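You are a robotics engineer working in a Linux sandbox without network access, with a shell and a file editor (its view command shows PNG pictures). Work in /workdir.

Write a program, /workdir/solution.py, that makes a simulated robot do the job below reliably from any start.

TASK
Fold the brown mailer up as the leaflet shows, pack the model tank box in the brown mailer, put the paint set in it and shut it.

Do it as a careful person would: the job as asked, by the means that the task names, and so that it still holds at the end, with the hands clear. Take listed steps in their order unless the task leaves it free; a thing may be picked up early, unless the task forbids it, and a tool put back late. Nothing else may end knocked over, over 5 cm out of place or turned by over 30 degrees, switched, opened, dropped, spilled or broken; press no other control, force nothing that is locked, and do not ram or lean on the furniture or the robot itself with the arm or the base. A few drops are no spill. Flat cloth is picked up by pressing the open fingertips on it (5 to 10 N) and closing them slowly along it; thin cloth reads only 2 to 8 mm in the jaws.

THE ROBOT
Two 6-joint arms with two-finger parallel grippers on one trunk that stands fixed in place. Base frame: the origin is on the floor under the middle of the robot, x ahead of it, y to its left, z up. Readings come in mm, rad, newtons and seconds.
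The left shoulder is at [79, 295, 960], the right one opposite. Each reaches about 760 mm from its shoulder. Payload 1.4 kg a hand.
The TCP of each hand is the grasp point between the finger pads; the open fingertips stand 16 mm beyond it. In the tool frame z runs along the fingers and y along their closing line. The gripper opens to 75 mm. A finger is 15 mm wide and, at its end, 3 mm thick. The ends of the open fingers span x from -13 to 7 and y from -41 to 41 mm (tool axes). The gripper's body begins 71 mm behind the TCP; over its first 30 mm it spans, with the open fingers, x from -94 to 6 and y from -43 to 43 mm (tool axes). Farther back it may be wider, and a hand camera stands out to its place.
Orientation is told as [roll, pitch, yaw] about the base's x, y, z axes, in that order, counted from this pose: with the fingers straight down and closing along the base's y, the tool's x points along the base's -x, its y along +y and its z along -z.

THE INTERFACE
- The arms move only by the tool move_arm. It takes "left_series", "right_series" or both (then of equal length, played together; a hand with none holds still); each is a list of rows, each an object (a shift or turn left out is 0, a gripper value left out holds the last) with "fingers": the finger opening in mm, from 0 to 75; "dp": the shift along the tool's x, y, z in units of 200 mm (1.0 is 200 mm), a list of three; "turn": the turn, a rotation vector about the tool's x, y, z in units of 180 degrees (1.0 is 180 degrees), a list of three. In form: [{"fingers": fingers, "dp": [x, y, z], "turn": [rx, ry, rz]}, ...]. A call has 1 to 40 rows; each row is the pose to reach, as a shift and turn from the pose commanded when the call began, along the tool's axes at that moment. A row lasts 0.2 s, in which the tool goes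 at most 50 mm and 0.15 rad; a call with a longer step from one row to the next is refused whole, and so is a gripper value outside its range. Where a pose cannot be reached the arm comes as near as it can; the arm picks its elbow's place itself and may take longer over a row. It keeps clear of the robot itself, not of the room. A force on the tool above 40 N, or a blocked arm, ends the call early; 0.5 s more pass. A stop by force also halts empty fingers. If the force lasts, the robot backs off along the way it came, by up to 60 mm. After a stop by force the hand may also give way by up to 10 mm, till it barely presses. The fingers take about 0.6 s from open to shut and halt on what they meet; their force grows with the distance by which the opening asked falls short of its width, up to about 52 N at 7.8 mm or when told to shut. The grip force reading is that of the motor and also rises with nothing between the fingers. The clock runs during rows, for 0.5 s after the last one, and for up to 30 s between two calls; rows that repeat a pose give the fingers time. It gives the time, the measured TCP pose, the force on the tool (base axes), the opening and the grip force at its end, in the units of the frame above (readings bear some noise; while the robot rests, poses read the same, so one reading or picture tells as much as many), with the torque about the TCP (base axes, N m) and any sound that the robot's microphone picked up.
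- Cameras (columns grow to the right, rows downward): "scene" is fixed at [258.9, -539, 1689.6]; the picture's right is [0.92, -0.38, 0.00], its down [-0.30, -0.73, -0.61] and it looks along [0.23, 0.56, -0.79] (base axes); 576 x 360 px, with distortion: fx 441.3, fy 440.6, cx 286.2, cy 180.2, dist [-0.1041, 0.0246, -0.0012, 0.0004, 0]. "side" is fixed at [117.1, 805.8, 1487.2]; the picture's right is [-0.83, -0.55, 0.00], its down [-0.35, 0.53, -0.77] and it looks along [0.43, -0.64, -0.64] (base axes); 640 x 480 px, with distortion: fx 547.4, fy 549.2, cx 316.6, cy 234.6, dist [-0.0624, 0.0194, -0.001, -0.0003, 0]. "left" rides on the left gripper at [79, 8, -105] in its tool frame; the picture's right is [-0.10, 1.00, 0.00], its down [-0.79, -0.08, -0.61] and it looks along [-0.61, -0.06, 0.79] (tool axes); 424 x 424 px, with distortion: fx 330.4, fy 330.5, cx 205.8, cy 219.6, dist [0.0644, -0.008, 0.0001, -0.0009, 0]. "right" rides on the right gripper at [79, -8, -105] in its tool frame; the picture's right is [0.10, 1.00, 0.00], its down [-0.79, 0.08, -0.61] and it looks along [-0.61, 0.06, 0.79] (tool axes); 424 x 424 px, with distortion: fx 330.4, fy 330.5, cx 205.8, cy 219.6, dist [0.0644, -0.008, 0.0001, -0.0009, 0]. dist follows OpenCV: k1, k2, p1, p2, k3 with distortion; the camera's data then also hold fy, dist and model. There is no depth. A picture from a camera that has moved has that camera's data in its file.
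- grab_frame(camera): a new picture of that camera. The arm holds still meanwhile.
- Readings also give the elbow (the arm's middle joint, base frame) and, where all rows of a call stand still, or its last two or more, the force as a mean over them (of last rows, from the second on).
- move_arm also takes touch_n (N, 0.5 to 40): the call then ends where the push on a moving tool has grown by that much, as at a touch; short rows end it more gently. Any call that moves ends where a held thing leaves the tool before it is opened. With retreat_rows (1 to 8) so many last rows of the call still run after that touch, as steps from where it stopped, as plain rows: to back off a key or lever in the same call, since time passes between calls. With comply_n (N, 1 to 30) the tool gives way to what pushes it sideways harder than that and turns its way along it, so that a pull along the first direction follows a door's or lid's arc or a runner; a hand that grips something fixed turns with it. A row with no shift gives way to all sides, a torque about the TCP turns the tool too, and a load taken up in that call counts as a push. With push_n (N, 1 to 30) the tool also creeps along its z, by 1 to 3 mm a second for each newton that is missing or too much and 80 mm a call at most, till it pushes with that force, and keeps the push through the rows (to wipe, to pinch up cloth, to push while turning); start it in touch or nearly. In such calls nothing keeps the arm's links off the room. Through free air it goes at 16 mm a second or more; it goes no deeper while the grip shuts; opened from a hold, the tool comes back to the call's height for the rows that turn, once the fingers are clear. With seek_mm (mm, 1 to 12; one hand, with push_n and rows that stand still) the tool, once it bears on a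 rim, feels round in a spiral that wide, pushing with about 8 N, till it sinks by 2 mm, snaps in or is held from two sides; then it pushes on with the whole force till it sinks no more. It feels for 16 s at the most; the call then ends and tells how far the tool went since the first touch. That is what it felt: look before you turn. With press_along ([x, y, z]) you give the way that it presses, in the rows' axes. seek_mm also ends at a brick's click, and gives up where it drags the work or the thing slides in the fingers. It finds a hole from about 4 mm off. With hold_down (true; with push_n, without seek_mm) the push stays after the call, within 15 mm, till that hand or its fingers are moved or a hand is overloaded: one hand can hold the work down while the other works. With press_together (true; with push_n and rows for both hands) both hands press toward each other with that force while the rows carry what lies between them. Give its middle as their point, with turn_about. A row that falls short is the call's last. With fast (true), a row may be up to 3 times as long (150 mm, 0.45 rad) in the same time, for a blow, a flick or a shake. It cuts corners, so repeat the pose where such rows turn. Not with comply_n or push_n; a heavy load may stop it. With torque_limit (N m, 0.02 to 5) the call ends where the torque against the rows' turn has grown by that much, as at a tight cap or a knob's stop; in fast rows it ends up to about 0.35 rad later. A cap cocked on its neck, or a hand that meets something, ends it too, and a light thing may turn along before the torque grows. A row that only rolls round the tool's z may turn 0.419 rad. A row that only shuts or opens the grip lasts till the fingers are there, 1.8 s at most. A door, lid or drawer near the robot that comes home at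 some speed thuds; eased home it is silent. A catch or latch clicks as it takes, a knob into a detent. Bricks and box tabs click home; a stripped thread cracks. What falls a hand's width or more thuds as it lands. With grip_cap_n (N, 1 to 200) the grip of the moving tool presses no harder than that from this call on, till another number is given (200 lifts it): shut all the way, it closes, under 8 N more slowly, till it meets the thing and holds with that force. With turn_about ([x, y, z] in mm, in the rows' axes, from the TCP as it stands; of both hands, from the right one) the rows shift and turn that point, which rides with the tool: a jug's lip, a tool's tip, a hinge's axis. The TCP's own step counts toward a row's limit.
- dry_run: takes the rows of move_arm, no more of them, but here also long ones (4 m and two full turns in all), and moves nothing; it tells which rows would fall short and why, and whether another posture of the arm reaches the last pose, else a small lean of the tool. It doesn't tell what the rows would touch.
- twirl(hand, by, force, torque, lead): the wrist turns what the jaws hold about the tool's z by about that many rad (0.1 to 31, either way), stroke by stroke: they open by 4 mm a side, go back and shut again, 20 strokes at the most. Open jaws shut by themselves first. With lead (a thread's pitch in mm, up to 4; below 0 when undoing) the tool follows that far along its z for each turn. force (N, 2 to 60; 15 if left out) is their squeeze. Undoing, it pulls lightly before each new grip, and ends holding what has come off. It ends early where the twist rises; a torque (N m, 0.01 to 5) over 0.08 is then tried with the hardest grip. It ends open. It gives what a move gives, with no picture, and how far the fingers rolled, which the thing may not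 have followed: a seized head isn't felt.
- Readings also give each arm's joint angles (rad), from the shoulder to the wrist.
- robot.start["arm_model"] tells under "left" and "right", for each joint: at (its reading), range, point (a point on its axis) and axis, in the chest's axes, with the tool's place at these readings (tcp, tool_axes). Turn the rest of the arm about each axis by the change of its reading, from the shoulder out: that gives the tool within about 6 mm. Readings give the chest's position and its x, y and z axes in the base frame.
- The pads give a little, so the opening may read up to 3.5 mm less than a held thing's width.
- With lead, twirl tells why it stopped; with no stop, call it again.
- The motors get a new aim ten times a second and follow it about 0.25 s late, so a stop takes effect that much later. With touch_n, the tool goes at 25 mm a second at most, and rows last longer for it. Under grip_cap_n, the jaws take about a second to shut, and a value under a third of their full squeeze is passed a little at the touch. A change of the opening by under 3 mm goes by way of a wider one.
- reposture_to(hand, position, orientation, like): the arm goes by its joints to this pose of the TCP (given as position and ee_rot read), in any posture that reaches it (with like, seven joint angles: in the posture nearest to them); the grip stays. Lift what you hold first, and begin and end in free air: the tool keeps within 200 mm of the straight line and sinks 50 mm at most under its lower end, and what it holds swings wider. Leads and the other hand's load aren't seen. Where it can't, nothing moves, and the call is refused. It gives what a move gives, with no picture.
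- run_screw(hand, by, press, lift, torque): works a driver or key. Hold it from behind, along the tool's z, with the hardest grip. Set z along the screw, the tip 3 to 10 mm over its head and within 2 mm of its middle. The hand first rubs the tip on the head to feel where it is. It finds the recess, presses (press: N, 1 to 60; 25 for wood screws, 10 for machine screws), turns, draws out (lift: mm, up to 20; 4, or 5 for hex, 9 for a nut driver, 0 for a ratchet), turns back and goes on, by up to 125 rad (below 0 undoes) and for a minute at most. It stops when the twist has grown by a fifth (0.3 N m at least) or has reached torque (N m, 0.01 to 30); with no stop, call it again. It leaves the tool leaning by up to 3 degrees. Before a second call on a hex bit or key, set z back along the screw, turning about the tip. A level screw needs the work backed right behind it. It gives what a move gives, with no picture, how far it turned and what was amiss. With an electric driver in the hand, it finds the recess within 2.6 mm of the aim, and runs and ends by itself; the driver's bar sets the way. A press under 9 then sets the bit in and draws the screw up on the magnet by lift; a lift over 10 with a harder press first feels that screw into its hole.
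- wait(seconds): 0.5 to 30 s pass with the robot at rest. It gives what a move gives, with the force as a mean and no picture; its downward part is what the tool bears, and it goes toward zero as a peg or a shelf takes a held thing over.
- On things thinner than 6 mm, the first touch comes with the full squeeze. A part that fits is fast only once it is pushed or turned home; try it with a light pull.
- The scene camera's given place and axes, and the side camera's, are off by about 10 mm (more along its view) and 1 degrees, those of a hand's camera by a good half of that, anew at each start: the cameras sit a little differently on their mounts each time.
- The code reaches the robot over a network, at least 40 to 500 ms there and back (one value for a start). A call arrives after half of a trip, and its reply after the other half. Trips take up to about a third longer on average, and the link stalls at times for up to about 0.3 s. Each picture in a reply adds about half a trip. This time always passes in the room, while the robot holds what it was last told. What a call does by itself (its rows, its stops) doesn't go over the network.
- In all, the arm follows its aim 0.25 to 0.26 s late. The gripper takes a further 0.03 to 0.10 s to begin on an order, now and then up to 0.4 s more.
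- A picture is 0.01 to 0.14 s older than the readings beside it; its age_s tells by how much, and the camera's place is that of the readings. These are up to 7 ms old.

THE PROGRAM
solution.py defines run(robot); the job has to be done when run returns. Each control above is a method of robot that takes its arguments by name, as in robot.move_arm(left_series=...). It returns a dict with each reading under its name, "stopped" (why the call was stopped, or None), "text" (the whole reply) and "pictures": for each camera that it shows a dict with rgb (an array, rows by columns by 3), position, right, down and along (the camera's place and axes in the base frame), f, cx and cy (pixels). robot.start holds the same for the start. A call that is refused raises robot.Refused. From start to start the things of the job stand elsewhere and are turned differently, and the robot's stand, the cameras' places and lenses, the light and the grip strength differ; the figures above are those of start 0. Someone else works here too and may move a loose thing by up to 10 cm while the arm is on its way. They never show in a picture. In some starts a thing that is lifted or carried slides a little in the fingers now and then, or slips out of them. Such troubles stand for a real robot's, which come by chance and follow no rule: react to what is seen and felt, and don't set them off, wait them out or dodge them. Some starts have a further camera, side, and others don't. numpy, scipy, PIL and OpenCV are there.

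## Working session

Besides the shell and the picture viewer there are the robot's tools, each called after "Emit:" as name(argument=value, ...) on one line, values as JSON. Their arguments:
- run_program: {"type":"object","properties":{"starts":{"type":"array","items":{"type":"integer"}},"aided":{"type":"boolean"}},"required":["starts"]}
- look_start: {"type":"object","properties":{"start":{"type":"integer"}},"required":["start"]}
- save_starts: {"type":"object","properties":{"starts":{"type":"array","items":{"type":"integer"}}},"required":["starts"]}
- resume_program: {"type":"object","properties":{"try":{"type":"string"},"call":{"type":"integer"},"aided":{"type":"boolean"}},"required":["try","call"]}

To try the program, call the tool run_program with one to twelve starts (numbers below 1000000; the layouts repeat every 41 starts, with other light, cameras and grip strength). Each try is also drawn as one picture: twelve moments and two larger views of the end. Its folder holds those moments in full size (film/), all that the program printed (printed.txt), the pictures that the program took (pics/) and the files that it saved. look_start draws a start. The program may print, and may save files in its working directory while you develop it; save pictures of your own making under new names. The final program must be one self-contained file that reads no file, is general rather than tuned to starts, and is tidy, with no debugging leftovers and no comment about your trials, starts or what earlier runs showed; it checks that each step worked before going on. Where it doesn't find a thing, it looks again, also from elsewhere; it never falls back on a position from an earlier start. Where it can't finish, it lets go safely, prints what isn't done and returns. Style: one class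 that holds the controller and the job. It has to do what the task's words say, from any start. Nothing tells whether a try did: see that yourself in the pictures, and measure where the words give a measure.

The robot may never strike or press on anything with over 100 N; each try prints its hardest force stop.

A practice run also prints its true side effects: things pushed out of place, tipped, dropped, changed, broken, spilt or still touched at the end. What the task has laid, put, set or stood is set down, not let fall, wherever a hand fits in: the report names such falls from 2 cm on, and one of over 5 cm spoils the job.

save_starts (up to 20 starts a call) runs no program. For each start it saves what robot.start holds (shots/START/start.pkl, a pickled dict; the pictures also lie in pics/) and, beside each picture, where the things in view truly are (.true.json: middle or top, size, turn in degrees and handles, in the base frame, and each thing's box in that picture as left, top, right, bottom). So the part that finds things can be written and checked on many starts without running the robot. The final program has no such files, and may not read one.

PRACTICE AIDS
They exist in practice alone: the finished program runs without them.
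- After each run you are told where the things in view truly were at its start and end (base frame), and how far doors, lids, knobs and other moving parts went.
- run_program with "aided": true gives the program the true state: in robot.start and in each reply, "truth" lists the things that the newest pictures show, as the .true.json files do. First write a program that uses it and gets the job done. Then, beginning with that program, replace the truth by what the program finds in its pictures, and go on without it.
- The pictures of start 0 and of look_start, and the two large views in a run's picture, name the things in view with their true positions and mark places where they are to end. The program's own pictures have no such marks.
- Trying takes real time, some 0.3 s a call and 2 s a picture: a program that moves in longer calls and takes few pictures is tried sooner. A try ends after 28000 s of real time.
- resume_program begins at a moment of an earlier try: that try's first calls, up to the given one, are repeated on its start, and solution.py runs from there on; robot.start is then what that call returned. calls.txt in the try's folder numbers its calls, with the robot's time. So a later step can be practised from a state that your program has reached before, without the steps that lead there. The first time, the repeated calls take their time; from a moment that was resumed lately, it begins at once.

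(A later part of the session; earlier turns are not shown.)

```bash
cd /workdir; cat src/c_model.py src/d_see.py
```

```text
    # ------------------------------------------------------------------ the mailer's model

    @staticmethod
    def cut_panels():
        def panel(name, parent, pivot, across, outline):
            outline = np.array(outline, float)
            normals = unit((np.roll(outline, -1, 0) - outline) @ [[0, -1], [1, 0]])
            return Panel(name, parent, np.r_[pivot, CARD / 2], np.array([across[1], -across[0], 0.0]), outline, normals,
                         (normals * outline).sum(1))

        panels = [panel("base", None, (0, 0), (0, 0), BASE)] + [panel(*row) for row in PANELS[:4]]
        middle = [p.name for p in panels]
        for hand, side in SIDE.items():
            for name, parent, pivot, across, outline in PANELS[4:]:
                flip = np.array([side, 1])
                panels.append(panel(f"{hand} {name}", parent if parent in middle else f"{hand} {parent}",
                                    flip * pivot, flip * across, (flip * outline)[::side]))
        return panels

    def box(self):
        return frame(Rotation.from_euler("xyz", self.state[POSE][:3]).as_matrix(), self.state[POSE][3:])

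    def side(self, hand, pose=None):
        """The mailer's frame with u towards that hand."""
        return (self.box() if pose is None else pose) @ np.diag([SIDE[hand], 1.0, 1.0, 1.0])

    def crease(self, name, towards, poses=None):
        """A frame on the panel's crease that rides with its parent: u along it, the way of `towards`; v across it."""
        panel = self.panels[self.index[name]]
        pose = (self.panel_poses() if poses is None else poses)[self.index[panel.parent]]
        along = panel.axis * np.sign(pose[:3, :3] @ panel.axis @ towards)
        return pose @ frame(np.array([along, np.cross(Z, panel.axis), Z]).T, panel.pivot * (1, 1, 0))

    def fold(self, name):
        return np.degrees(self.state[FOLDS][self.index[name] - 1])

    def panel_poses(self):
        """For each panel, the pose that takes the flat blank's coordinates to the base frame."""
        poses = [self.box()]
        for panel, angle in zip(self.panels[1:], self.state[FOLDS]):
            rotation = cv2.Rodrigues(panel.axis * angle)[0]
            poses.append(poses[self.index[panel.parent]] @ frame(rotation, panel.pivot - rotation @ panel.pivot))
        return np.array(poses)

    def restart(self, where, values, deviations):
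        """Sets part of the state anew, unrelated to all that is known."""
        where = np.arange(len(self.state))[where]
        self.state[where] = values
        self.spread[where, :] = self.spread[:, where] = 0
        self.spread[where, where] = np.square(deviations)

    def expect(self, name, degrees, doubt):
        self.restart(FOLDS.start + self.index[name] - 1, np.radians(degrees), np.radians(doubt))

    def place(self, pose, doubt):
        """Takes the mailer to lie on the table about there."""
        yaw = np.arctan2(pose[1, 0], pose[0, 0])
        self.restart(POSE, [0, 0, yaw, pose[0, 3], pose[1, 3], TABLE], [1e-3, 1e-3, doubt / 150, doubt, doubt, 0.1])

    def edge_marks(self):
        """Points along the cut edges and the creases: panel, place, direction out of the panel, whether a crease."""
        marks = []
        for k, panel in enumerate(self.panels[1:], 1):
            corners = panel.outline
            for n, (first, second) in enumerate(zip(corners, np.roll(corners, -1, 0))):
                count = max(1, int(np.linalg.norm(second - first) / 5))
                for part in (np.arange(count) + 0.5) / count:
                    point, crease = first + part * (second - first), n == len(corners) - 1
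                    beyond = point + 2.5 * panel.normals[n]
                    joined = any((p.normals @ beyond < p.limits).all() for p in self.panels)
                    notch = np.hypot(point[0], point[1] + 112) < 13
                    slot = abs(abs(point[0]) - 88) < 3 and abs(point[1]) < 14 or abs(point[0]) > 215 and abs(point[1]) < 12
                    rim = crease and panel.name.endswith(("top", "inner"))
                    if (crease or not joined) and not (notch or slot or rim):
                        marks.append((k, *point, *panel.normals[n], crease))
        marks = np.array(marks)
        flat = np.zeros((len(marks), 1))
        owners = marks[:, 0].astype(int)
        moved = np.eye(len(self.panels), dtype=bool)
        for k, panel in enumerate(self.panels[1:], 1):
            moved[k] |= moved[self.index[panel.parent]]
        return {"panel": owners, "point": np.c_[marks[:, 1:3], flat + CARD / 2], "out": np.c_[marks[:, 3:5], flat],
                "crease": marks[:, 5] > 0, "moved": moved[owners, 1:]}

    # ------------------------------------------------------------------ seeing

    def snap(self, camera):
        return self.prepare(camera, self.robot.grab_frame(camera=camera)["pictures"][camera])

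    def prepare(self, camera, picture):
        axes = Rotation.from_matrix(np.array([picture[key] for key in ("right", "down", "along")]).T).as_matrix()
        shot = {"camera": camera, "pose": frame(axes, picture["position"]), "rgb": picture["rgb"],
                "focal": np.array([picture["f"], picture.get("fy", picture["f"])]),
                "centre": np.array([picture["cx"], picture["cy"]]), "dist": np.array(picture.get("dist", np.zeros(5)))}
        if camera in HANDS:
            shot.update(joints=self.read_joints(camera), opening=self.opening[camera],
                        pose=inverse(self.read_pose(camera)) @ shot["pose"])
        colour = gaussian_filter(picture["rgb"].astype(np.float32), (0.7, 0.7, 0))
        red, green, blue = colour.transpose(2, 0, 1)
        shot.update(red=red, brown=red - blue, card=(red - blue > 0.28 * red) & (green > 0.6 * red) & (red > 45))
        return shot

    def camera_pose(self, shot):
        """The camera's true pose, and how each of its unknowns would move it (turn, shift at the origin)."""
        camera, twists = shot["camera"], np.zeros((len(self.state), 6))
        pose = shot["pose"]
        if camera in HANDS:
            tool, axes, points = self.true_chain(camera, shot["joints"])
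            twists[ZERO[camera]] = np.c_[axes, np.cross(points, axes)]
            pose = tool @ pose
        for where in (MOUNT[camera], WOBBLE):
            pose = pose @ screw(self.state[where])
            axes = pose[:3, :3].T
            twists[where] = np.block([[axes, np.cross(pose[:3, 3], axes)], [np.zeros((3, 3)), axes]])
        return pose, twists

    @staticmethod
    def project(shot, pose, points):
        local = carry(inverse(pose), points)
        x, y = (local[..., k] / np.maximum(local[..., 2], 1.0) for k in (0, 1))
        k1, k2, p1, p2, _ = shot["dist"]
        r2 = np.minimum(x * x + y * y, 1.5)
        radial = 1 + k1 * r2 + k2 * r2 * r2
        return np.stack([x * radial + 2 * p1 * x * y + p2 * (r2 + 2 * x * x),
                         y * radial + 2 * p2 * x * y + p1 * (r2 + 2 * y * y)], -1) * shot["focal"] + shot["centre"]

    @staticmethod
    def sample(image, pixels):
        return map_coordinates(image, [pixels[..., 1], pixels[..., 0]], order=1, mode="nearest")

    def learn_fingertips(self, shot):
        """Finds the two open fingertips in a hand's picture, which tells where its camera sits."""
        where, level = MOUNT[shot["camera"]], np.median(shot["red"][shot["card"]]) if shot["card"].any() else 150
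        tips = np.array([(6.0, side * (shot["opening"] / 2 + 1.4), 14.0) for side in (-1, 1)])

        def pixels(mount):
            return self.project(shot, shot["pose"] @ screw(mount), tips)

        for k, guess in enumerate(pixels(self.state[where])):
            left, top = np.maximum(guess.astype(int) - (35, 40), 0)
            window = cv2.resize(shot["red"][top:top + 90, left:left + 70], None, fx=4, fy=4, interpolation=cv2.INTER_CUBIC)
            finger = np.percentile(window[-60:], 10)
            dark = cv2.morphologyEx((window < (finger + level) / 2).astype(np.uint8), cv2.MORPH_OPEN, np.ones((7, 7)))
            labels = cv2.connectedComponents(dark)[1]
            rows, columns = np.nonzero((labels == np.bincount(labels[-1], dark[-1]).argmax()) & (dark > 0))
            if len(rows) < 2000 or rows.min() < 8 or np.ptp(columns[rows < rows.min() + 28]) > 50:
                continue
            seen = np.array([columns[rows < rows.min() + 8].mean() - 1.5, rows.min() - 2]) / 4 + (left, top)
            now = pixels(self.state[where])[k]
            slope = np.zeros((2, len(self.state)))
            slope[:, where] = np.array([(pixels(self.state[where] + d)[k] - now) / 1e-4 for d in 1e-4 * np.eye(6)]).T
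            doubt = slope @ self.spread @ slope.T + 0.7 ** 2 * np.eye(2)
            if (seen - now) @ np.linalg.solve(doubt, seen - now) < 20:
                gain = self.spread @ slope.T @ np.linalg.inv(doubt)
                self.state += gain @ (seen - now)
                self.spread -= gain @ slope @ self.spread

    def place_marks(self, eye, chosen=slice(None)):
        """The marks in the base frame, on the face that is turned to the eye, with their directions out and along."""
        poses = self.panel_poses()[self.marks["panel"][chosen]]
        points = np.einsum("nij,nj->ni", poses[:, :3, :3], self.marks["point"][chosen]) + poses[:, :3, 3]
        out, face = np.einsum("nij,nj->ni", poses[:, :3, :3], self.marks["out"][chosen]), poses[:, :3, 2]
        face = face * np.sign(((eye - points) * face).sum(1))[:, None]
        return points + face * CARD / 2, out, face

    def hidden(self, eye, points):
        """Which points some panel hides from the eye."""
        hidden = np.zeros(len(points), bool)
        for panel, pose in zip(self.panels, self.panel_poses()):
            start, ends = carry(inverse(pose), eye), carry(inverse(pose), points)
            part = (CARD / 2 - start[2]) / (ends[:, 2] - start[2] + 1e-9)
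            hits = start[:2] + part[:, None] * (ends[:, :2] - start[:2])
            hidden |= (part > 0) & (part < 1) & ((hits @ panel.normals.T - panel.limits).max(1) < 0)
        return hidden

    def find_edges(self, shot, reach):
        """Looks across each mark in view for its edge; gives the marks, the edges' pixels and their normals."""
        pose = self.camera_pose(shot)[0]
        points, out, face = self.place_marks(pose[:3, 3])
        pixels = self.project(shot, pose, points)
        normals = unit((self.project(shot, pose, points + np.cross(face, out)) - pixels) @ [[0, -1], [1, 0]])
        normals *= np.sign(((self.project(shot, pose, points + out) - pixels) * normals).sum(1))[:, None]
        size = np.array(shot["red"].shape[::-1])
        seen = ((points - pose[:3, 3]) @ pose[:3, 2] > 30) & (np.abs(pixels - size / 2) < size / 2 - 3).all(1)
        chosen = np.nonzero(seen & ~self.hidden(pose[:3, 3], points))[0]
        steps = np.arange(-reach - 8, reach + 8.01, 0.5)
        lines = pixels[chosen, None] + normals[chosen, None] * steps[:, None]
        inside = (np.abs(lines - size / 2) < size / 2 - 3).all(-1)
        brown, red = self.sample(shot["brown"], lines), self.sample(shot["red"], lines)
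        level = np.median(shot["brown"][shot["card"]]) if shot["card"].any() else 50.0
        score = -2 * gaussian_filter1d(brown, 1.5, order=1, axis=1) / level
        score *= (np.roll(brown, 8, 1) > 0.6 * level) & (np.roll(brown, -12, 1) < 0.5 * level) & (np.roll(red, -14, 1) > 75)
        valley = 150 * gaussian_filter1d(np.log(red + 1), 4, order=2, axis=1) * (brown.min(1) > 0.55 * level)[:, None]
        score = np.where(self.marks["crease"][chosen, None], valley * (reach <= 8), score)
        score *= (np.abs(steps) <= reach) & np.roll(inside, -14, 1) & np.roll(inside, 8, 1)
        best = (score * (1 - 0.3 * np.abs(steps) / reach)).argmax(1).clip(1, len(steps) - 2)
        before, peak, after = (score[np.arange(len(best)), best + k] for k in (-1, 0, 1))
        offsets = steps[best] + 0.5 * np.clip(0.5 * (before - after) / (before - 2 * peak + after - 1e-9), -0.5, 0.5)
        found = (peak > 0.08) & (np.abs(offsets) < reach - 0.3)
        chosen = chosen[found]
        return chosen, pixels[chosen] + normals[chosen] * offsets[found, None], normals[chosen]

    def edge_errors(self, shot, chosen, edges, normals):
        """How far the marks lie from their edges (pixels), and how that changes with the state."""
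        pose, twists = self.camera_pose(shot)
        points = self.place_marks(pose[:3, 3], chosen)[0]
        pixels = self.project(shot, pose, points)
        slopes = np.stack([((self.project(shot, pose, points + 0.01 * axis) - pixels) * normals).sum(1) / 0.01
                           for axis in np.eye(3)], 1)
        poses = self.panel_poses()
        axes = np.array([poses[0][:3, 0], poses[0][:3, 1], Z])
        twists = -twists
        twists[POSE] = np.block([[axes, np.cross(poses[0][:3, 3], axes)], [np.zeros((3, 3)), np.eye(3)]])
        for k, (panel, link) in enumerate(zip(self.panels[1:], poses[1:]), FOLDS.start):
            axis = link[:3, :3] @ panel.axis
            twists[k] = np.r_[axis, np.cross(carry(link, panel.pivot), axis)]
        jacobian = np.c_[np.cross(points, slopes), slopes] @ twists.T
        jacobian[:, FOLDS] *= self.marks["moved"][chosen]
        return ((pixels - edges) * normals).sum(1), jacobian

    def fit(self, shot, reaches):
        """Draws the state towards the edges in the picture; gives the number of marks that then lie on an edge."""
        self.restart(WOBBLE, 0, [0.004] * 3 + [0.9] * 3)
        prior, knowledge = self.state.copy(), np.linalg.inv(self.spread)
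        for reach in reaches:
            edges, scale = self.find_edges(shot, reach), max(0.8, reach / 4)
            for _ in range(3):
                errors, jacobian = self.edge_errors(shot, *edges)
                weights = 1 / (scale ** 2 + errors ** 2)
                curvature = knowledge + jacobian.T @ (jacobian * weights[:, None])
                self.state -= np.linalg.solve(curvature, jacobian.T @ (errors * weights) + knowledge @ (self.state - prior))
        self.spread = np.linalg.inv(curvature)
        return int((np.abs(errors) < 1.2).sum())
```

```bash
cd /workdir; cat src/e_job.py
```

```text
    # ------------------------------------------------------------------ small moves

    @staticmethod
    def tilted(yaw, pitch, roll=0, swing=0):
        """Tool axes: fingers down and the camera `yaw` degrees from +u; the wrist then leant to +u, to -v, swung about z."""
        return turn(Z, swing) @ turn(U, roll) @ turn(V, pitch) @ turn(Z, yaw) @ np.diag([1.0, -1.0, -1.0])

    @staticmethod
    def flap(along, radius, degrees, outside=0.0):
        """A point of a panel folded that far, in its crease's frame, and the way that folds it further."""
        c, s = polar(degrees)
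        return np.array([along, radius * c + outside * s, CARD / 2 + radius * s - outside * c]), np.array([0, -s, c])

    def supposing(self, **folds):
        """The panels' poses if these creases stood at these angles."""
        kept = self.state.copy()
        for name, degrees in folds.items():
            self.state[FOLDS.start + self.index[name.replace("_", " ")] - 1] = np.radians(degrees)
        poses, self.state = self.panel_poses(), kept
        return poses

    def outside(self, hand, name, u, v, depth, folds, base=None):
        """A point off the panel's outer face (u, v as on the blank, u towards the hand) and its inward normal."""
        pose = inverse(self.side(hand) if base is None else base) @ self.supposing(**folds)[self.index[name]]
        return carry(pose, (SIDE[hand] * u, v, -depth)), pose[:3, 2]

    def mark_room(self, edge):
        """Notes the table's front edge, and keeps the arms off the leaflet, which leans at the back beside the blank."""
        beside = self.box()[1, 3]
        self.edge, self.lane = edge, np.clip(beside, -105, 90)
        foot = frame(turn(V, 36), (edge + 305, beside + 400, TABLE))
        self.obstacles = [(foot @ frame(position=(50, 0, 165)), (50, 290, 165))]

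    def site(self, yaw, nearest, margin):
        """A place for the mailer, no nearer to the robot than `nearest` and `margin` behind the table's edge."""
        return frame(turn(Z, yaw + 0.04 * self.lane), (max(nearest, self.edge + margin), self.lane, TABLE))

    def park(self, *hands):
        self.travel(**{hand: Spot(frame(turn(Z, SIDE[hand] * 60) @ DOWN, (300, -SIDE[hand] * 300, 940)), 75, np.zeros(6))
                       for hand in hands})

    def hold_down(self, hand, u, v, pitch, opening):
        """Pins the card to the table with both open fingertips."""
        base, rotation = self.side(hand), self.tilted(0, pitch)
        self.travel(**{hand: self.spot(base, (u, v, 25), rotation, opening, POINT)})
        self.land(hand, self.spot(base, (u, v, CARD), rotation, opening, POINT, -11 * Z))

    def check_grip(self, hand, what, cap=200):
        """Gives the fingers time to shut on a single layer of card, and shuts them anew if they hold it too weakly."""
        for _ in range(3):
            if self.reading[hand + "_opening"] < 6:
                if self.reading[hand + "_grip_force"] > min(cap, 40) * 0.6:
                    break
                self.grip(hand, 8, cap)
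            self.grip(hand, 0, cap, rest=3)
        if not 0.8 < self.reading[hand + "_opening"] < 6:
            raise Trouble(f"the {hand} hand missed {what}")

    def lift_off(self, hand, rise=30):
        self.leave(hand, self.here(hand, rise * Z))

    def drag(self, target):
        """Slides the blank to the target under two fingertips."""
        now = self.box()
        spin = np.degrees(rotvec(target[:3, :3] @ now[:3, :3].T))[2]
        middle = (now[:3, 3] + target[:3, 3]) / 2
        hand = "left" if middle[1] > 0 else "right"
        way = (self.arms[hand]["points"][0] - middle) * SIDE[hand]
        bearing = np.degrees(np.arctan2(way[1], way[0]))
        first, last = (self.side(hand, frame(turn(Z, bearing + part * spin), pose[:3, 3]))
                       for part, pose in ((-0.5, now), (0.5, target)))
        rotation, point, press = self.tilted(0, 15), CARD * Z, -9 * Z
        self.travel(**{hand: self.spot(first, 25 * Z, rotation, 75, POINT)})
        point = point + Z * self.land(hand, self.spot(first, point, rotation, 75, POINT, press))
        pull = 4 * unit(-carry(inverse(last), now[:3, 3]))
        for _ in range(3):
            self.move(pace=15, rest=1, **{hand: self.spot(last, point, rotation, 75, POINT, press + pull)})
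            miss = carry(inverse(last) @ self.tool(hand), POINT) * (1, 1, 0)
            if np.linalg.norm(miss) < 5:
                break
            pull = pull - 0.12 * miss
        self.lift_off(hand)
        self.place(target, 10)
        return hand

    def within_reach(self, hand, spot):
        """The spot, drawn towards the middle of the hand's range until the arm is at ease there."""
        way = np.array([350, -SIDE[hand] * 150, 880]) - spot.pose[:3, 3]
        for part in np.linspace(0, 1, 9):
            nearer = spot._replace(pose=frame(position=part * way) @ spot.pose)
            joints, margin = self.solve(hand, nearer.pose)
            if margin > 0.15 and self.room_gap(self.balls(hand, joints, spot.opening)) > 30:
                break
        return nearer

    def look(self, hand, u=120, v=-20, z=110):
        self.travel(**{hand: self.within_reach(hand, self.spot(self.side(hand), (u, v, z), self.tilted(0, 10, 10), 75))})
        return self.fit(self.snap(hand), (40, 25, 15, 8, 5, 3, 3))

    def calibrate(self):
        """Each hand looks at the flat blank from several postures, which gives its joint zeros and its camera's mount."""
        base = frame(turn(Z, -90), self.box()[:3, 3])
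        views = [((110, 0, 120), 0, 10, 15), ((95, -10, 90), -80, 15, 15), ((110, 20, 80), 0, 35, -25),
                 ((110, 0, 90), -45, 5, 35), ((100, 30, 110), 30, 30, 25)]
        for n, (point, *angles) in enumerate(views):
            self.travel(**{hand: self.within_reach(hand, self.spot(self.side(hand, base), point, self.tilted(*angles), 75))
                           for hand in HANDS})
            for hand in HANDS:
                shot = self.snap(hand)
                self.learn_fingertips(shot)
                self.fit(shot, (45, 35, 25, 15, 8, 5, 3, 3) if n < 2 else (20, 12, 6, 3, 3))

    # ------------------------------------------------------------------ the long walls

    def pry_front(self, hand):
        """One fingertip pins the base behind the crease, the other presses on the front wall's edge and rolls it up."""
        crease, point, span = self.crease("front", SIDE[hand] * -V), np.array([35, -8, CARD]), WALL + 8
        pitch = 10 if self.fold("front") < 8 else 35

        def spot(roll, opening, gap, press=12, rise=0):
            return self.spot(crease, point + rise * Z, self.tilted(0, pitch, roll), opening, near_pad(gap), -press * Z)

        self.travel(**{hand: spot(-3, 75, 75, 0, 20 + self.fold("front") / 2)})
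        self.settle(hand)
        point[2] += self.land(hand, spot(-3, 75, 75))
        self.move(cap=13, rest=3, **{hand: spot(-3, span - 22, span - 2)})
        gap = self.reading[hand + "_opening"]
        roll = max([26] + [roll for roll in range(28, 42, 2) if self.solve(hand, spot(roll, 75, gap).pose)[1] > 0.24])
        self.move(**{hand: spot(roll, span - 22, gap)})
        self.move(rest=2, cap=200, **{hand: spot(roll - 6, 75, gap, 0)})
        self.move(pace=15, **{hand: spot(10, 75, span, 0, 35)})

    def swing_front(self, hand, target):
        """The far pad swings the front wall up by its edge; the hand grips it, slides the blank home and bends it far in."""
        crease, start = self.crease("front", SIDE[hand] * -V), self.fold("front")
        shallow = min(14, self.flap(0, WALL, start, 1.5)[0][2] - 7)

        def at_edge(degrees, force=0, squeeze=0, shift=(0, 0, 0)):
            point, onward = self.flap(38, WALL, degrees, 1.5)
            depth = np.interp(degrees, (40, 70), (shallow, 30)) * np.r_[0, polar(78)]
            return self.spot(crease, point - depth + shift, self.tilted(0, 35, -12), 45, far_pad(45),
                             force * onward + squeeze * np.cross(U, onward))

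        def gripping(degrees, gap=3, opening=0, push=(0, 0, 0), radius=30):
            point = self.flap(38, radius, degrees, 1.5)[0]
            return self.spot(crease, point, self.tilted(0, 35, degrees - 90), opening, far_pad(gap), push)

        self.hold_down(OTHER[hand], 45, 4, 38, 62)
        self.travel(**{hand: at_edge(start, shift=(0, 10, 22))})
        self.move(pace=10, **{hand: at_edge(start, shift=(0, 7, 0))})
        self.settle(hand)
        self.move(rest=2, **{hand: at_edge(start, squeeze=3)})
        self.move(pace=8, **{hand: [at_edge(a, 3.5 * min(1, (a - start) / 25), np.interp(a, (35, 60), (3, 0)))
                                    for a in np.linspace(start, 70, 7)]})
        self.move(pace=8, rest=3, **{hand: [gripping(78, 25, 25, -3 * V), gripping(78, 10, 10, -2 * V), gripping(78)]})
        self.check_grip(hand, "the front wall")
        self.lift_off(OTHER[hand])
        self.park(OTHER[hand])
        self.move(pace=10, **{hand: gripping(96)})
        self.place(target, 8)
        crease = self.crease("front", SIDE[hand] * -V)
        self.move(pace=15, **{hand: gripping(96)})
        bends = [gripping(degrees, push=-5 * Z) for degrees in (105, 115, 121, 127, 133)]
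        self.move(pace=10, rest=1, **{hand: [spot for spot in bends if self.solve(hand, spot.pose)[1] > 0.14]})
        self.move(pace=10, **{hand: [gripping(degrees, push=-2 * Z) for degrees in (110, 92)]})
        self.grip(hand, 36, rest=2)
        self.move(**{hand: gripping(92, 3, 36, radius=85)})
        self.expect("front", 66, 8)

    def take_wing(self):
        """The left hand tips the blank up by its front wall, and the right one takes the lid's wing between its fingers."""
        crease = self.crease("right wing", -U)

        def under(v, z, gap=45, opening=45):
            return self.spot(crease, (-12, v, z), self.tilted(0, 20, WING - 90), opening, far_pad(gap))

        self.travel(right=under(72, 28))
        self.move(pace=10, right=under(66, 5), left=self.on_front("left", rise=1, roll=6))
        self.settle("right")
        self.move(pace=6, right=[under(46, 5), under(38, 7), under(29, 11)])
        self.move(pace=6, left=self.on_front("left", press=7))
        self.move(pace=8, cap=14, rest=5, right=[under(28, 14, 20, 20), under(29, 15, 3, 0)])
        self.check_grip("right", "the lid's wing", 14)

    def lift_back(self):
        """The right hand lifts the lid by its wing until the back wall's crease has given."""
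        def holding(back, lid, force, wing=WING):
            poses = self.supposing(back=back, lid=lid)
            spot = self.spot(self.crease("right wing", -U - Z, poses), self.flap(-12, 33, wing, 1.5)[0],
                             self.tilted(0, 20 - 0.66 * back, wing - 90), 0, far_pad(3))
            return spot._replace(wrench=np.r_[force * poses[self.index["back"]][:3, 2], 0, 0, 0])

        self.hold_down("left", 45, -10, 38, 52)
        self.move(pace=15, right=[holding(back, min(back / 3, 8), min(1.6, back / 20)) for back in range(8, 89, 10)])
        self.move(pace=15, right=[holding(85, 8, 1.4, 5), holding(82, 8, 1.2, -18), holding(70, 5, 1, 3), holding(46, 0, 0, 10)])
        self.grip("right", 30, cap=200, rest=2)
        self.move(right=Spot(self.here("right").pose @ frame(position=-45 * Z), 30, np.zeros(6)))
        self.lift_off("left")
        self.expect("back", 42, 10)
        self.expect("right wing", 0, 6)

    def behind_lid(self, degrees, radius=111, pitch=62, force=0, inward=0, along=62, gap=0):
        """The right hand's shut fingers at the outer face of the back wall or the lid, pushing it on and towards its crease."""
        point, onward = self.flap(along, radius, degrees, 2 + gap + 12 * max(0, polar(degrees)[0]))
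        return self.spot(self.crease("back", -V), point, self.tilted(-90, pitch), 0, (7, 0, 15),
                         force * onward + inward * np.cross(U, onward))

    def press_back(self, force):
        """Pushes the back wall over and presses it far down, so that it springs back to nearly upright."""
        start = self.fold("back")
        self.hold_down("left", 165, 0, 41, 75)
        beside = self.behind_lid(start, 128, 72, along=155, gap=14)
        self.travel(right=beside._replace(pose=frame(position=30 * Z) @ beside.pose))
        self.move(pace=15, right=[beside, self.behind_lid(start, 128, 72, along=70, gap=14)])
        self.move(pace=12, right=[self.behind_lid(*row) for row in np.linspace((start, 128, 72, 0, 0, 70), (100, 114, 64, 2.3, 1.5, 64), 6)])
        down = [(116, 110, 58, 2.6, 1.5), (130, 100, 50, 3, 1.5), (138, 80, 42, 3.8, 2.5), (144, 60, 35, 7, 3.5), (150, 52, 35, 13, 4.5)]
        self.move(pace=10, right=[self.behind_lid(*row) for row in down])
        for extra in (-3, 0):
            self.move(pace=10, rest=1, right=self.behind_lid(154, 52, 35, force + extra, 0.34 * (force + extra)))
        up = [(146, 52, 35, 6, 2), (138, 55, 38, 2.5, 1), (125, 58, 45, 1.5), (110, 66, 54, 0.8), (95, 72, 62), (80, 75, 62),
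              (80, 85, 62, 0, 0, 150, 10)]
        self.move(pace=12, right=[self.behind_lid(*row) for row in up])
        self.lift_off("left")
        self.expect("back", 86, 6)
        for hand in HANDS:
            self.expect(f"{hand} back ear", -20, 10)

    def nudge_back(self):
        """Brings the back wall as far forward as its crease will keep it."""
        start = self.fold("back")
        self.travel(right=self.behind_lid(start, along=150, gap=16))
        self.move(pace=15, right=[self.behind_lid(start, gap=16)] + [self.behind_lid(b, force=0.5) for b in (85, 101)]
                  + [self.behind_lid(84, gap=10), self.behind_lid(84, along=150, gap=12)])
        self.expect("back", 86, 3)

    def on_front(self, hand, gap=3, opening=0, press=0, rise=0, roll=0):
        """The hand astride the front wall; with a roll, the mailer is tipped up about that hand's side."""
        base = self.side(hand) @ frame(position=88 * U) @ frame(turn(V, roll), (0, 0, rise)) @ frame(position=-88 * U)
        point = (38, -49.5 + min(4, gap - 3), CARD if self.fold(hand + " outer") < 45 else 26)
        return self.spot(base, point, self.tilted(0, 38), opening, far_pad(gap), -press * Z)

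    def hold_front(self, hand):
        """Stands the front wall upright between the fingers, which from then on hold the whole mailer."""
        self.travel(**{hand: self.on_front(hand, 52, 52, rise=75)})
        self.move(pace=15, **{hand: self.on_front(hand, 52, 52, rise=15)})
        self.settle(hand)
        press = 6 if self.fold(hand + " outer") < 45 else 0
        self.move(pace=8, rest=1, **{hand: self.on_front(hand, 52, 52, rise=-press / 2)})
        self.move(pace=4, cap=200, rest=3, **{hand: [self.on_front(hand, gap, gap, press) for gap in (52, 40, 30, 20, 12)]
                                              + [self.on_front(hand, press=press)]})
        self.check_grip(hand, "the front wall")
        self.expect("front", 90, 2)

    def carry_to(self, hand, target):
        """The hand that holds the front wall slides the mailer to the target."""
        self.move(**{hand: self.on_front(hand, rise=3)})
        self.place(target, 5)
        self.move(pace=15, **{hand: self.on_front(hand, rise=3)})
        self.settle(hand)
        self.set_down(hand)

    def set_down(self, hand):
        """The hand that holds the front wall presses the mailer on the table."""
        self.move(pace=8, rest=1, **{hand: self.on_front(hand, rise=-4)})
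        self.move(rest=1, **{hand: self.on_front(hand, press=6)})

    def drop_front(self, hand):
        self.leave(hand)
        self.grip(hand, 24, rest=2)
        self.lift_off(hand, 80)

    # ------------------------------------------------------------------ the sides

    def stroke_ear(self, hand, wall, tilt, end):
        """The shut fingers stroke the ear round, low down, and go back the way they came."""
        base, name = self.side(hand), f"{hand} {wall} ear"
        start, rest = self.fold(name), 0.53 * end

        def spot(degrees, force=0, gap=0, shift=(0, 0, 0)):
            point, onward = self.outside(hand, name, np.interp(degrees, (20, 60), (126, 124)), 65 if wall == "back" else -65,
                                         gap + 2 + 3 * abs(polar(degrees)[1]), {name: degrees})
            return self.spot(base, np.r_[point[:2], 14] + shift, self.tilted(*tilt), 0, (3, 0, 15), force * onward * (1, 1, 0))

        self.travel(**{hand: spot(start, gap=14, shift=(30, 0, 20))})
        self.move(pace=12, **{hand: spot(start, gap=14)})
        self.settle(hand)
        self.move(pace=10, rest=1, **{hand: [spot(degrees, np.interp(degrees - start, (0, 20, 190), (0, 1, 1.8)))
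                                             for degrees in np.linspace(start, end, int((end - start) / 18) + 2)]})
        back = [spot(degrees, force) for degrees, force in np.linspace((end - 15, 0.8), (rest - 12, 0), 4)]
        self.move(pace=12, **{hand: back + [spot(rest - 20, 0, 5, (25, 0, 20))]})
        self.expect(name, rest, 10)

    def fold_ears(self, hand):
        self.stroke_ear(hand, "back", (-90, 52, 8, -25), 115)
        self.look(hand)
        self.stroke_ear(hand, "back", (12, 46, 24, -6), 170)
        self.stroke_ear(hand, "front", (0, 45, 2, 0), 170)

    def roll_side(self, hand):
        """Sweeps the side flap up and over the ears, then pinches it and draws it down until its tab clicks."""
        crease, holder = self.crease(hand + " outer", -U), OTHER[hand]
        held = inverse(self.tool(holder)) @ self.box()

        def spot(point, axis=90, gap=0, opening=None, push=(0, 0, 0)):
            return self.spot(crease, point, self.tilted(0, 25, axis - 90), gap if opening is None else opening,
                             (2, gap / 2 + 2, 15.3), push)

        def flap(outer, top, inner, radius):
            folds = {hand + " outer": outer, hand + " top": top, hand + " inner": inner}
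            return self.outside(hand, hand + " inner", 156 + radius, -10, 0, folds, crease)

        self.travel(**{hand: spot((10, 142, 30), 40)})
        self.move(pace=10, **{hand: spot((10, 140, 7), 40), holder: self.on_front(holder, rise=2, roll=4)})
        self.settle(hand)
        self.move(pace=8, **{hand: spot((10, 116, 7), 40)})
        self.set_down(holder)
        self.place(self.tool(holder) @ held, 3)
        crease, sweep = self.crease(hand + " outer", -U), []
        for folds in ((15, 6, 6), (40, 10, 10), (65, 14, 14), (86, 20, 20), (88, 40, 38), (88, 55, 45)):
            point, onward = flap(*folds, 42)
            if sum(folds) < 53:
                point = flap(*folds, 60)[0] - 20 * np.r_[0, polar(53)]
            sweep.append(spot(point, np.clip(sum(folds) - 30, 40, 90), 70 * (sum(folds) > 160), push=0.7 * onward))
        self.move(pace=15, **{hand: sweep})
        down = [flap(90, 90, inner, radius)[0] for inner, radius in ((30, 45), (45, 48), (57, 52), (65, 55))]
        self.move(pace=10, rest=1, **{hand: [spot(point, gap=min(70, 1 - point[1])) for point in down]})
        self.move(pace=4, rest=5, cap=200, **{hand: [spot((10, -22, 10), gap=23), spot((10, -10, 10), gap=9, opening=0)]})
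        self.grip(hand, 0, cap=8, rest=2)
        self.move(pace=3, rest=2, **{hand: [spot((10, -10, 5), gap=9, opening=0, push=-force * Z) for force in (4, 8, 11)]})
        self.leave(hand)
        self.grip(hand, 28, cap=200, rest=2)
        self.lift_off(hand, 85)
        for name, degrees in (("outer", 90), ("top", 80), ("inner", 98), ("front ear", 90), ("back ear", 90)):
            self.expect(f"{hand} {name}", degrees, 5)

    def seat_side(self, hand):
        """Presses the rolled side's top strip level."""
        base, rotation = self.side(hand), self.tilted(0, 25)
        self.travel(**{hand: self.spot(base, (85, -3, 82), rotation, 24, (6, 0, 15.3))})
        self.settle(hand)
        self.land(hand, self.spot(base, (85, -3, 64), rotation, 24, (6, 0, 15.3), -14 * Z))
        self.lift_off(hand)
```

```bash
cd /workdir; cat src/f_pack.py src/f_shut.py src/z_tail.py; cat dev/harness.py dev/common.py dev/t1.py
```

```text
    # ------------------------------------------------------------------ the contents

    def facing(self, hand, point):
        """A frame at the point with u towards the hand's shoulder."""
        way = (self.arms[hand]["points"][0] - point) * SIDE[hand]
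        return self.side(hand, frame(turn(Z, np.degrees(np.arctan2(way[1], way[0]))), point))

    def view_thing(self, hand, name):
        base = self.facing(hand, self.things[name][:3, 3])
        self.travel(**{hand: self.within_reach(hand, self.spot(base, (110, 0, 110), self.tilted(0, 15), 75))})
        return self.snap(hand)

    def choose_grasp(self, hand, name):
        """The frame (u along the thing) and the pitch at which the hand can take it across its middle, if any."""
        pose, options = self.things.pop(name), []
        for pitch in (20, 30, 10, 40):
            for flip in (0, 180):
                base = self.side(hand, pose @ frame(turn(Z, flip)))
                poses = [self.spot(base, z * Z, self.tilted(0, pitch), 75, POINT).pose for z in (4, 50)]
                found = [self.solve(hand, pose) for pose in poses]
                clear = min(self.gaps(hand, joints, 75)[1:].min() for joints, _ in found)
                options.append((min(min(margin for _, margin in found) - 0.15, (clear - 4) / 40, 0.2), base, pitch))
        self.things[name] = pose
        score, base, pitch = max(options, key=lambda option: option[0])
        return (base, pitch) if score > 0 else None

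    def pull_thing(self, hand, name, target):
        """Slides the thing to the target under two fingertips."""
        start, top = self.things[name][:3, 3], SIZE[name] * Z
        first, last = self.facing(hand, start), self.facing(hand, target)
        pitch = next((pitch for pitch in (25, 35, 45, 55) if self.solve(
            hand, self.spot(first, top + 25 * Z, self.tilted(0, pitch), 22, POINT).pose)[1] > 0.2), 62)
        rotation = self.tilted(0, pitch)
        self.travel(**{hand: self.spot(first, top + 25 * Z, rotation, 22, POINT)})
        top = top + Z * self.land(hand, self.spot(first, top, rotation, 22, POINT, -7 * Z))
        pull = 3.2 * unit(-carry(inverse(last), start))
        self.move(pace=12, rest=1, **{hand: self.spot(last, top, rotation, 22, POINT, pull - 7 * Z)})
        self.lift_off(hand)
        self.things[name] = frame(self.things[name][:3, :3], target)

    def pick(self, hand, name, base, pitch):
        length, width, height = SIZE[name]

        def spot(z, opening):
            return self.spot(base, z * Z, self.tilted(0, pitch), opening, POINT)

        self.travel(**{hand: spot(50, 75)})
        self.move(pace=12, **{hand: spot(30, 75)})
        self.settle(hand)
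        self.move(pace=8, **{hand: spot(4, 75)})
        self.settle(hand)
        self.grip(hand, width - 9, cap=22, rest=4)
        self.move(pace=10, **{hand: spot(45, width - 9)})
        if abs(self.reading[hand + "_opening"] - width) > 6:
            raise Trouble(f"the {hand} hand missed the {name}")
        corners = [(u * (length - height) / 2, v * (width - height) / 2, height / 2) for u in np.linspace(-1, 1, 5) for v in (-1, 1)]
        self.load[hand] = np.c_[carry(inverse(spot(4, 0).pose) @ base, corners), np.full(10, 0.7 * height)]
        del self.things[name]

    def put(self, hand, name, base, point, pitch):
        """Lowers the held thing until it stands at the point, and lets go."""
        width = SIZE[name][1]

        def spot(z, opening=width - 9, press=0):
            return self.spot(base, point + (z + 4) * Z, self.tilted(0, pitch), opening, POINT, -press * Z)

        rim = 74 - point[2] if point[2] else 20
        self.travel(**{hand: spot(rim + 10)})
        self.move(**{hand: spot(rim)})
        self.settle(hand)
        self.move(pace=10, rest=1, **{hand: [spot(8), spot(-3, press=1.5)]})
        if abs(self.reading[hand + "_opening"] - width) > 6:
            raise Trouble(f"the {name} slipped out of the {hand} hand")
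        self.grip(hand, width + 9, cap=200, rest=2)
        self.load[hand] = np.zeros((0, 4))
        self.move(pace=12, **{hand: [spot(2, width + 9), spot(rim + 5, width + 9)]})

    # ------------------------------------------------------------------ the lid

    def fold_wing(self, hand):
        """One fingertip sweeps the lid's wing round from behind, the other one backs the lid, and they pinch it flat."""
        base, name, lid = self.side(hand), hand + " wing", self.fold("lid")
        start, rotation = self.fold(name), self.tilted(0, 62)

        def sweeping(degrees, force=0, lean=0, clear=0, shift=(0, 0, 0)):
            point, onward = self.outside(hand, name, 121, 168, clear + 3 * max(0, polar(degrees)[0]), {name: degrees, "lid": lid + lean})
            return self.spot(base, point + shift, rotation, 54, (-2, 27, 15.3), force * onward)

        def backing(u, gap, force=0):
            return self.spot(base, self.outside(hand, "lid", u, 166, 1, {})[0], rotation, gap, (-2, -gap / 2, 15.3), -force * U)

        self.travel(**{hand: sweeping(start, clear=14, shift=(25, 0, 15))})
        self.move(pace=12, **{hand: sweeping(start, clear=14)})
        self.settle(hand)
        sweep = [(10, 0.7, 5), (25, 1.5, 11), (45, 1.8, 11), (65, 2.2, 8), (85, 2.6, 2)]
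        self.move(pace=10, **{hand: [sweeping(start)] + [sweeping(*row) for row in sweep if row[0] > start + 5]})
        self.move(pace=8, rest=1, **{hand: [backing(62, 48, 3), backing(45, 44, 3), backing(32, 40, 1.5)]})
        self.move(cap=16, rest=5, **{hand: backing(32, 0)})
        self.move(pace=10, cap=200, **{hand: [backing(32, 25), backing(40, 50), backing(60, 62), backing(110, 62)]})
        self.expect(name, 92, 10)

    def hold_side(self, hand):
        """Pins the mailer to the table by the top of a side wall."""
        base, rotation = self.side(hand), self.tilted(0, 50)
        self.travel(**{hand: self.spot(base, (92, -18, 85), rotation, 44, (7, 0, 15))})
        self.move(pace=10, **{hand: self.spot(base, (86, -18, 72), rotation, 44, (7, 0, 15))})
        self.settle(hand)
        self.land(hand, self.spot(base, (86, -18, 64), rotation, 44, (7, 0, 15), -11 * Z))

    def bend_tuck(self, hand):
        """Grips the tuck from above and bends it as far over as the wrist goes."""
        lid, start, towards = self.fold("lid"), self.fold("tuck"), -SIDE[hand] * V

        def spot(degrees, lean=0, force=0, gap=3, opening=0, radius=32):
            crease = self.crease("tuck", towards, self.supposing(lid=lid + lean))
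            return self.spot(crease, self.flap(25, radius, degrees, gap / 2)[0], self.tilted(0, 45, degrees - 90), opening,
                             far_pad(gap), force * np.array([0, -1.3, -1]))

        self.travel(**{hand: spot(start, gap=40, opening=40, radius=75)})
        self.move(pace=12, **{hand: spot(start, gap=40, opening=40)})
        self.settle(hand)
        self.grip(hand, 0, cap=200, rest=3)
        self.check_grip(hand, "the tuck")
        bends = [spot(*row) for row in ((15, -8, 1.2), (30, -18, 2.2), (50, -22, 2.7), (70, -24, 3), (85, -25, 3.3),
                                        (94, -26, 3.5), (100, -26, 3.6), (106, -26, 3.7)) if row[0] > start]
        self.move(pace=10, rest=1, **{hand: [bend for bend in bends if self.solve(hand, bend.pose)[1] > 0.12]})
        self.move(pace=10, **{hand: [spot(80, -14, 1.5), spot(58, -2)]})
        self.grip(hand, 36, rest=2)
        self.move(**{hand: spot(58, -2, gap=36, opening=36, radius=80)})
        self.expect("tuck", 56, 10)

    def shut_lid(self, hand):
        """Presses the tuck under, takes tuck and lid between the fingers, leads the tuck in behind the front wall and presses."""
        base, start = self.side(hand), self.fold("tuck")
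        hinge = self.outside(hand, "lid", 25, 112.4, 0, {})[0]

        def spot(lid, tuck, roll, gap, force=0, clear=0):
            point = self.outside(hand, "tuck", 25, 252, clear, {"lid": lid, "tuck": tuck})[0]
            shutting = np.interp(lid, (0, 22, 90), (0, 1.1, 2)) * self.outside(hand, "lid", 0, 0, 0, {"lid": lid})[1]
            return self.spot(base, point, self.tilted(0, 25, roll), gap, near_pad(gap), force * unit(hinge - point) + shutting)

        def on_lid(lid, roll, gap, force, v=183, clear=0):
            point, onward = self.outside(hand, "lid", 25, v, clear, {"lid": lid})
            return self.spot(base, point, self.tilted(0, 25, roll), gap, far_pad(gap), force * onward)

        lid = self.fold("lid")
        self.travel(**{hand: spot(lid, start, 0, 70, clear=20)})
        self.settle(hand)
        self.move(pace=8, **{hand: [spot(lid, start, 0, 70), spot(6, 70, 0, 70, 1.5), spot(10, 85, 0, 70, 3.3), spot(14, 100, 0, 60, 5),
                                    spot(22, 112, 2, 52, 6), spot(35, 116, 12, 45, 6), spot(50, 116, 26, 42, 5), spot(64, 116, 38, 42, 4)]})
        self.move(pace=8, **{hand: [on_lid(70, 15, 48, 2.5), on_lid(76, 0, 56, 3), on_lid(85, 0, 56, 4), on_lid(91, 0, 56, 6), on_lid(91, 0, 56, 12)]})
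        self.lift_off(hand, 50)
        self.expect("lid", 88, 10)
        self.expect("tuck", 92, 5)


def run(robot):
    MailerJob(robot).run()

import pickle,base64,zlib,time,traceback,sys
np.set_printoptions(precision=1,suppress=True,linewidth=220)
TN={'front':'front wall','back':'back wall','lid':'lid','tuck':'tuck flap'}
for _h in HANDS: TN.update({f'{_h} {a}':f'{_h} {b}' for a,b in(('front ear','front ear'),('back ear','back ear'),('outer','outer wall'),('top','wall top'),('inner','inner wall'),('wing','lid wing'))})
def short(n): return ''.join(w[0] for w in n.split()) if ' ' in n else n
READ=[]; WATCH={}
class Spy:
    def __init__(s,robot,n=0): s.r=robot; s.n=n; s.start=robot.start; s.Refused=robot.Refused; s.truth=robot.start.get('truth',[])
    def __getattr__(s,k):
        def f(**kw):
            r=getattr(s.r,k)(**kw); s.n+=1; k=='reposture_to' and print('  reposture',s.n); s.truth=r.get('truth',s.truth); READ.append((s.n,k,{a:b for a,b in r.items() if a not in('pictures','truth')}))
            for l in r['text'].split('\n'):
                if k!='grab_frame' and k!='dry_run' and (not l.startswith(('left_','right_','chest','clock','stopped: no','stopped: None')) and 'joints allow' not in l and 'stops so far' not in l and l.strip()): print('  TXT',s.n,l[:200])
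            return r
        return f
class Dev(MailerJob):
    log=[]; saves={}; bias=(2,2.5); last={}; cheat=True
    def T(s): return {t['name'].replace('brown mailer ',''):t for t in s.robot.truth}
    def now(s):
        T=s.T(); m=T.get('brown mailer'); v={short(n):T[t]['now'] for n,t in TN.items() if t in T}
        if m: v.update(x=m['centre'][0],y=m['centre'][1],yaw=m['yaw'],tilt=m['tilt'])
        return v
    def st(s,tag='',cam=None,full=False):
        if MOCK: return
        for c in ([cam] if isinstance(cam,str) else cam or []): s.snap(c)
        v=s.now(); ch={k:x for k,x in v.items() if abs(x-(0 if full else s.last.get(k,0)))>1.4}; s.last.update(ch)
        print(f"[{s.robot.n} t{s.reading['clock']:.0f}]",tag,' '.join(f"{k}={x:.0f}" for k,x in ch.items()))
    def sync(s,doubt=2):
        if MOCK: return
        T=s.T(); m=T.get('brown mailer')
        if m: s.place(frame(turn(Z,m['yaw']),np.add(m['centre'],(*s.bias,0))),doubt)
        for n,t in TN.items():
            if t in T: s.expect(n,T[t]['now'],.5)
    def tipstr(s,h):
        B=inverse(s.side(h)); p=carry(B@s.tool(h),TIP); w=carry(B@s.here(h).pose,TIP); f=lambda x:','.join(f'{y:.0f}' for y in x)
        return f"{h[0]}({f(p)}) m({f(p-w)}) F({f(B[:3,:3]@s.reading[h+'_contact_force'])}) g{s.reading[h+'_opening']:.1f}/{s.reading[h+'_grip_force']:.0f}"
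    def caller(s):
        return [f for f in traceback.extract_stack()[:-2] if f.name not in('move','land','leave','lift_off','grip','<listcomp>','spot')][-1]
    def move(s,pace=30.0,rest=0,cap=None,**paths):
        c=s.caller(); w=WATCH.get(c.name)
        if MOCK or not w or traceback.extract_stack()[-2].name in('leave','land'): return MailerJob.move(s,pace,rest,cap,**paths)
        paths={h:[p] if isinstance(p,Spot) else p for h,p in paths.items()}; N=max(map(len,paths.values())); step,cam=w
        for k in range(0,N,step):
            MailerJob.move(s,pace,rest if k+step>=N else 0,cap,**{h:p[k:k+step] or p[-1:] for h,p in paths.items()})
            s.st(f"{c.name[:9]}:{c.lineno}.{min(N,k+step)} "+' '.join(s.tipstr(h) for h in paths),cam or next(iter(paths)))
    def look(s,hand,u=120,v=-20,z=110):
        if not s.cheat: return MailerJob.look(s,hand,u,v,z)
        s.travel(**{hand:s.within_reach(hand,s.spot(s.side(hand),(u,v,z),s.tilted(0,10,10),75))}); s.st('LOOK '+s.caller().name,hand); s.sync(); return True
    def snap(s,camera):
        shot=MailerJob.snap(s,camera); r=s.reading
        s.log.append(dict(n=s.robot.n,camera=camera,shot={k:v for k,v in shot.items() if k in('camera','pose','rgb','focal','centre','dist','joints','opening')},truth=s.robot.truth,state=s.state.copy(),spread=s.spread.copy(),opening=dict(s.opening),joints=dict(s.joints),read={h:s.read_joints(h) for h in HANDS},bias=s.bias,where=[f.name for f in traceback.extract_stack()[-6:-1]]))
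        return shot
    def need(s,ok):
        if not ok: raise Trouble('need')
    def resync(s):
        if MOCK: return
        for h in HANDS:
            P=s.aim[h]
            if P[2,3]>785 and not s.wrench[h].any() and s.opening[h]>30:
                s.reading=s.robot.reposture_to(hand=h,position=P[:3,3].tolist(),orientation=Rotation.from_matrix(P[:3,:3]@DOWN).as_euler('xyz').tolist(),like=s.reading[h+'_joint angles'])
    def save(s,tag):
        s.saves[tag]=(s.robot.n,pickle.dumps({k:v for k,v in s.__dict__.items() if k not in('robot','reading','panels','marks','index')})); print('== checkpoint',tag,'call',s.robot.n)
def run(robot):
    d=Dev(Spy(robot)); t=time.time()
    if STATE: d.__dict__.update(pickle.loads(zlib.decompress(base64.b64decode(STATE)))); d.robot.n=CALL; d.resync()
    try: script(d)
    except Trouble as e: print('TROUBLE',e); print(''.join(traceback.format_tb(e.__traceback__)[1:4])); d.st('at trouble',HANDS,True)
    finally:
        if not MOCK: pickle.dump(d.saves,open('saves.pkl','wb')); pickle.dump(READ,open('read.pkl','wb')); pickle.dump((d.log,robot.start.get('arm_model')),open('log.pkl','wb')); print('real s',round(time.time()-t))
def _thing(s,hand,name):
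    s.view_thing(hand,name)
    if MOCK: return
    t=s.T().get(name); print('thing',name,t and (t['centre'],t['yaw'],t['tilt']))
    if t: s.things[name]=frame(turn(Z,t['yaw']),(t['centre'][0]+s.bias[0],t['centre'][1]+s.bias[1],TABLE))
def _inbox(s):
    if MOCK: return
    T=s.T(); m=T['brown mailer']; B=inverse(frame(turn(Z,m['yaw']),m['centre']))
    for n in SIZE:
        if n in T: print('in box',n,carry(B,T[n]['centre']).round(),(T[n]['yaw']-m['yaw']+90)%180-90,T[n]['tilt'])
Dev.thing=_thing; Dev.inbox=_inbox
WATCH.update(fold_wing=(3,None),bend_tuck=(3,None),shut_lid=(1,None))
import os
CFG=eval(os.environ.get('CFG','(359,-21,-83,175)'))
def bring(d,T):
    for k in range(2):
        h=d.drag(T); d.look(h); d.park(h)
        if MOCK or np.linalg.norm(rotvec(d.box()[:3,:3]@T[:3,:3].T))<.08: break
def front(d,pry=True):
    h='right' if d.lane<0 else 'left'
    for k in range(4*pry):
        try: d.pry_front(h)
        except Trouble as e: print(e); d.grip(h,75,200,2); d.lift_off(h)
        if MOCK: d.expect('front',12+10*k,5)
        d.st('rest',h); d.sync()
        if d.fold('front')>17: break
    d.save('pried')
    d.swing_front(h,d.site(-100 if h=='right' else -92,358,60)); d.look('right'); d.park('left','right'); d.save('front')
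    if d.fold('front')<50: raise Trouble('front')
def wing(d):
    d.hold_front('left'); d.carry_to('left',d.site(-100,358,60)); d.look('right'); d.take_wing(); d.drop_front('left'); d.st('','left'); d.sync()
    d.lift_back(); d.look('right'); d.save('lifted')
def back(d):
    d.press_back(19); d.look('right'); d.save('back')
    if d.fold('back')<70: raise Trouble('back')
def sides(d,hs=('right','left')):
    for h in hs:
        d.hold_front(OTHER[h]); d.carry_to(OTHER[h],d.site(-90,372,65)); d.look(h); d.save('held'+h[0])
        d.fold_ears(h); d.look(h); d.save('ears'+h[0])
        if h=='right': d.nudge_back(); d.look(h)
        c=d.clicks; d.roll_side(h)
        for k in range(3):
            d.seat_side(h); d.look(h)
            if MOCK or d.clicks>c: break
        d.need(MOCK or d.clicks>c); d.drop_front(OTHER[h]); d.park(OTHER[h]); d.save('side'+h[0])
def pack(d):
    for h,name,z in (('left',TANK,3),('right',PAINTS,24)):
        d.park(OTHER[h]); d.hold_front(h); b=d.facing(h,d.site(-90,385,110)[:3,3]); d.carry_to(h,d.side(h,b)@frame(turn(Z,SIDE[h]*8))); d.drop_front(h); d.look(h)
        d.thing(h,name); g=d.choose_grasp(h,name)
        if g is None:
            p=d.things[name][:3,3]; d.pull_thing(h,name,np.array([470,p[1],TABLE])); d.thing(h,name); g=d.choose_grasp(h,name); d.need(g)
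        d.pick(h,name,*g); d.put(h,name,d.side(h),np.array([0,1,z]),g[1]); d.look(h,60,0,150); d.inbox(); d.save('put'+h[0])
def wings(d):
    for h in ('left','right'):
        d.hold_front(OTHER[h]); d.carry_to(OTHER[h],d.site(-90-8*SIDE[h],378,65)); d.look(h)
        for k in range(2):
            d.fold_wing(h); d.look(h)
            if d.fold(h+' wing')>85: break
        d.drop_front(OTHER[h]); d.park(OTHER[h]); d.save('wing'+h[0])
def shut(d):
    d.look('right'); d.hold_side('left'); d.bend_tuck('right'); d.look('right'); d.save('tuck')
    for k in range(2):
        d.shut_lid('right'); d.look('right')
        if d.fold('lid')>80: break
    d.lift_off('left'); d.park('left'); d.look('right'); MOCK or d.robot.wait(seconds=5); d.st('end',('right','scene'),True)
def script(d):
    if MOCK: d.place(frame(turn(Z,CFG[2]),(*CFG[:2],750)),20)
    for n,p in ((TANK,(CFG[0],CFG[1]+375,750)),(PAINTS,(640,CFG[1]-200,750))):
        t=None if MOCK else d.T().get(n); d.things[n]=frame(turn(Z,t['yaw']),(*t['centre'][:2],750)) if t else frame(turn(Z,60),p)
    d.sync(20); d.mark_room(CFG[3]); m=None if MOCK else d.T()['brown mailer']['centre']; d.calibrate()
    if m: d.bias=tuple(d.state[POSE][3:5]-m[:2]); print('bias',np.array(d.bias))
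    d.park('left','right'); bring(d,d.site(-90,388,60)); d.save('placed')
    front(d); wing(d); back(d); sides(d); pack(d); wings(d); shut(d)
```

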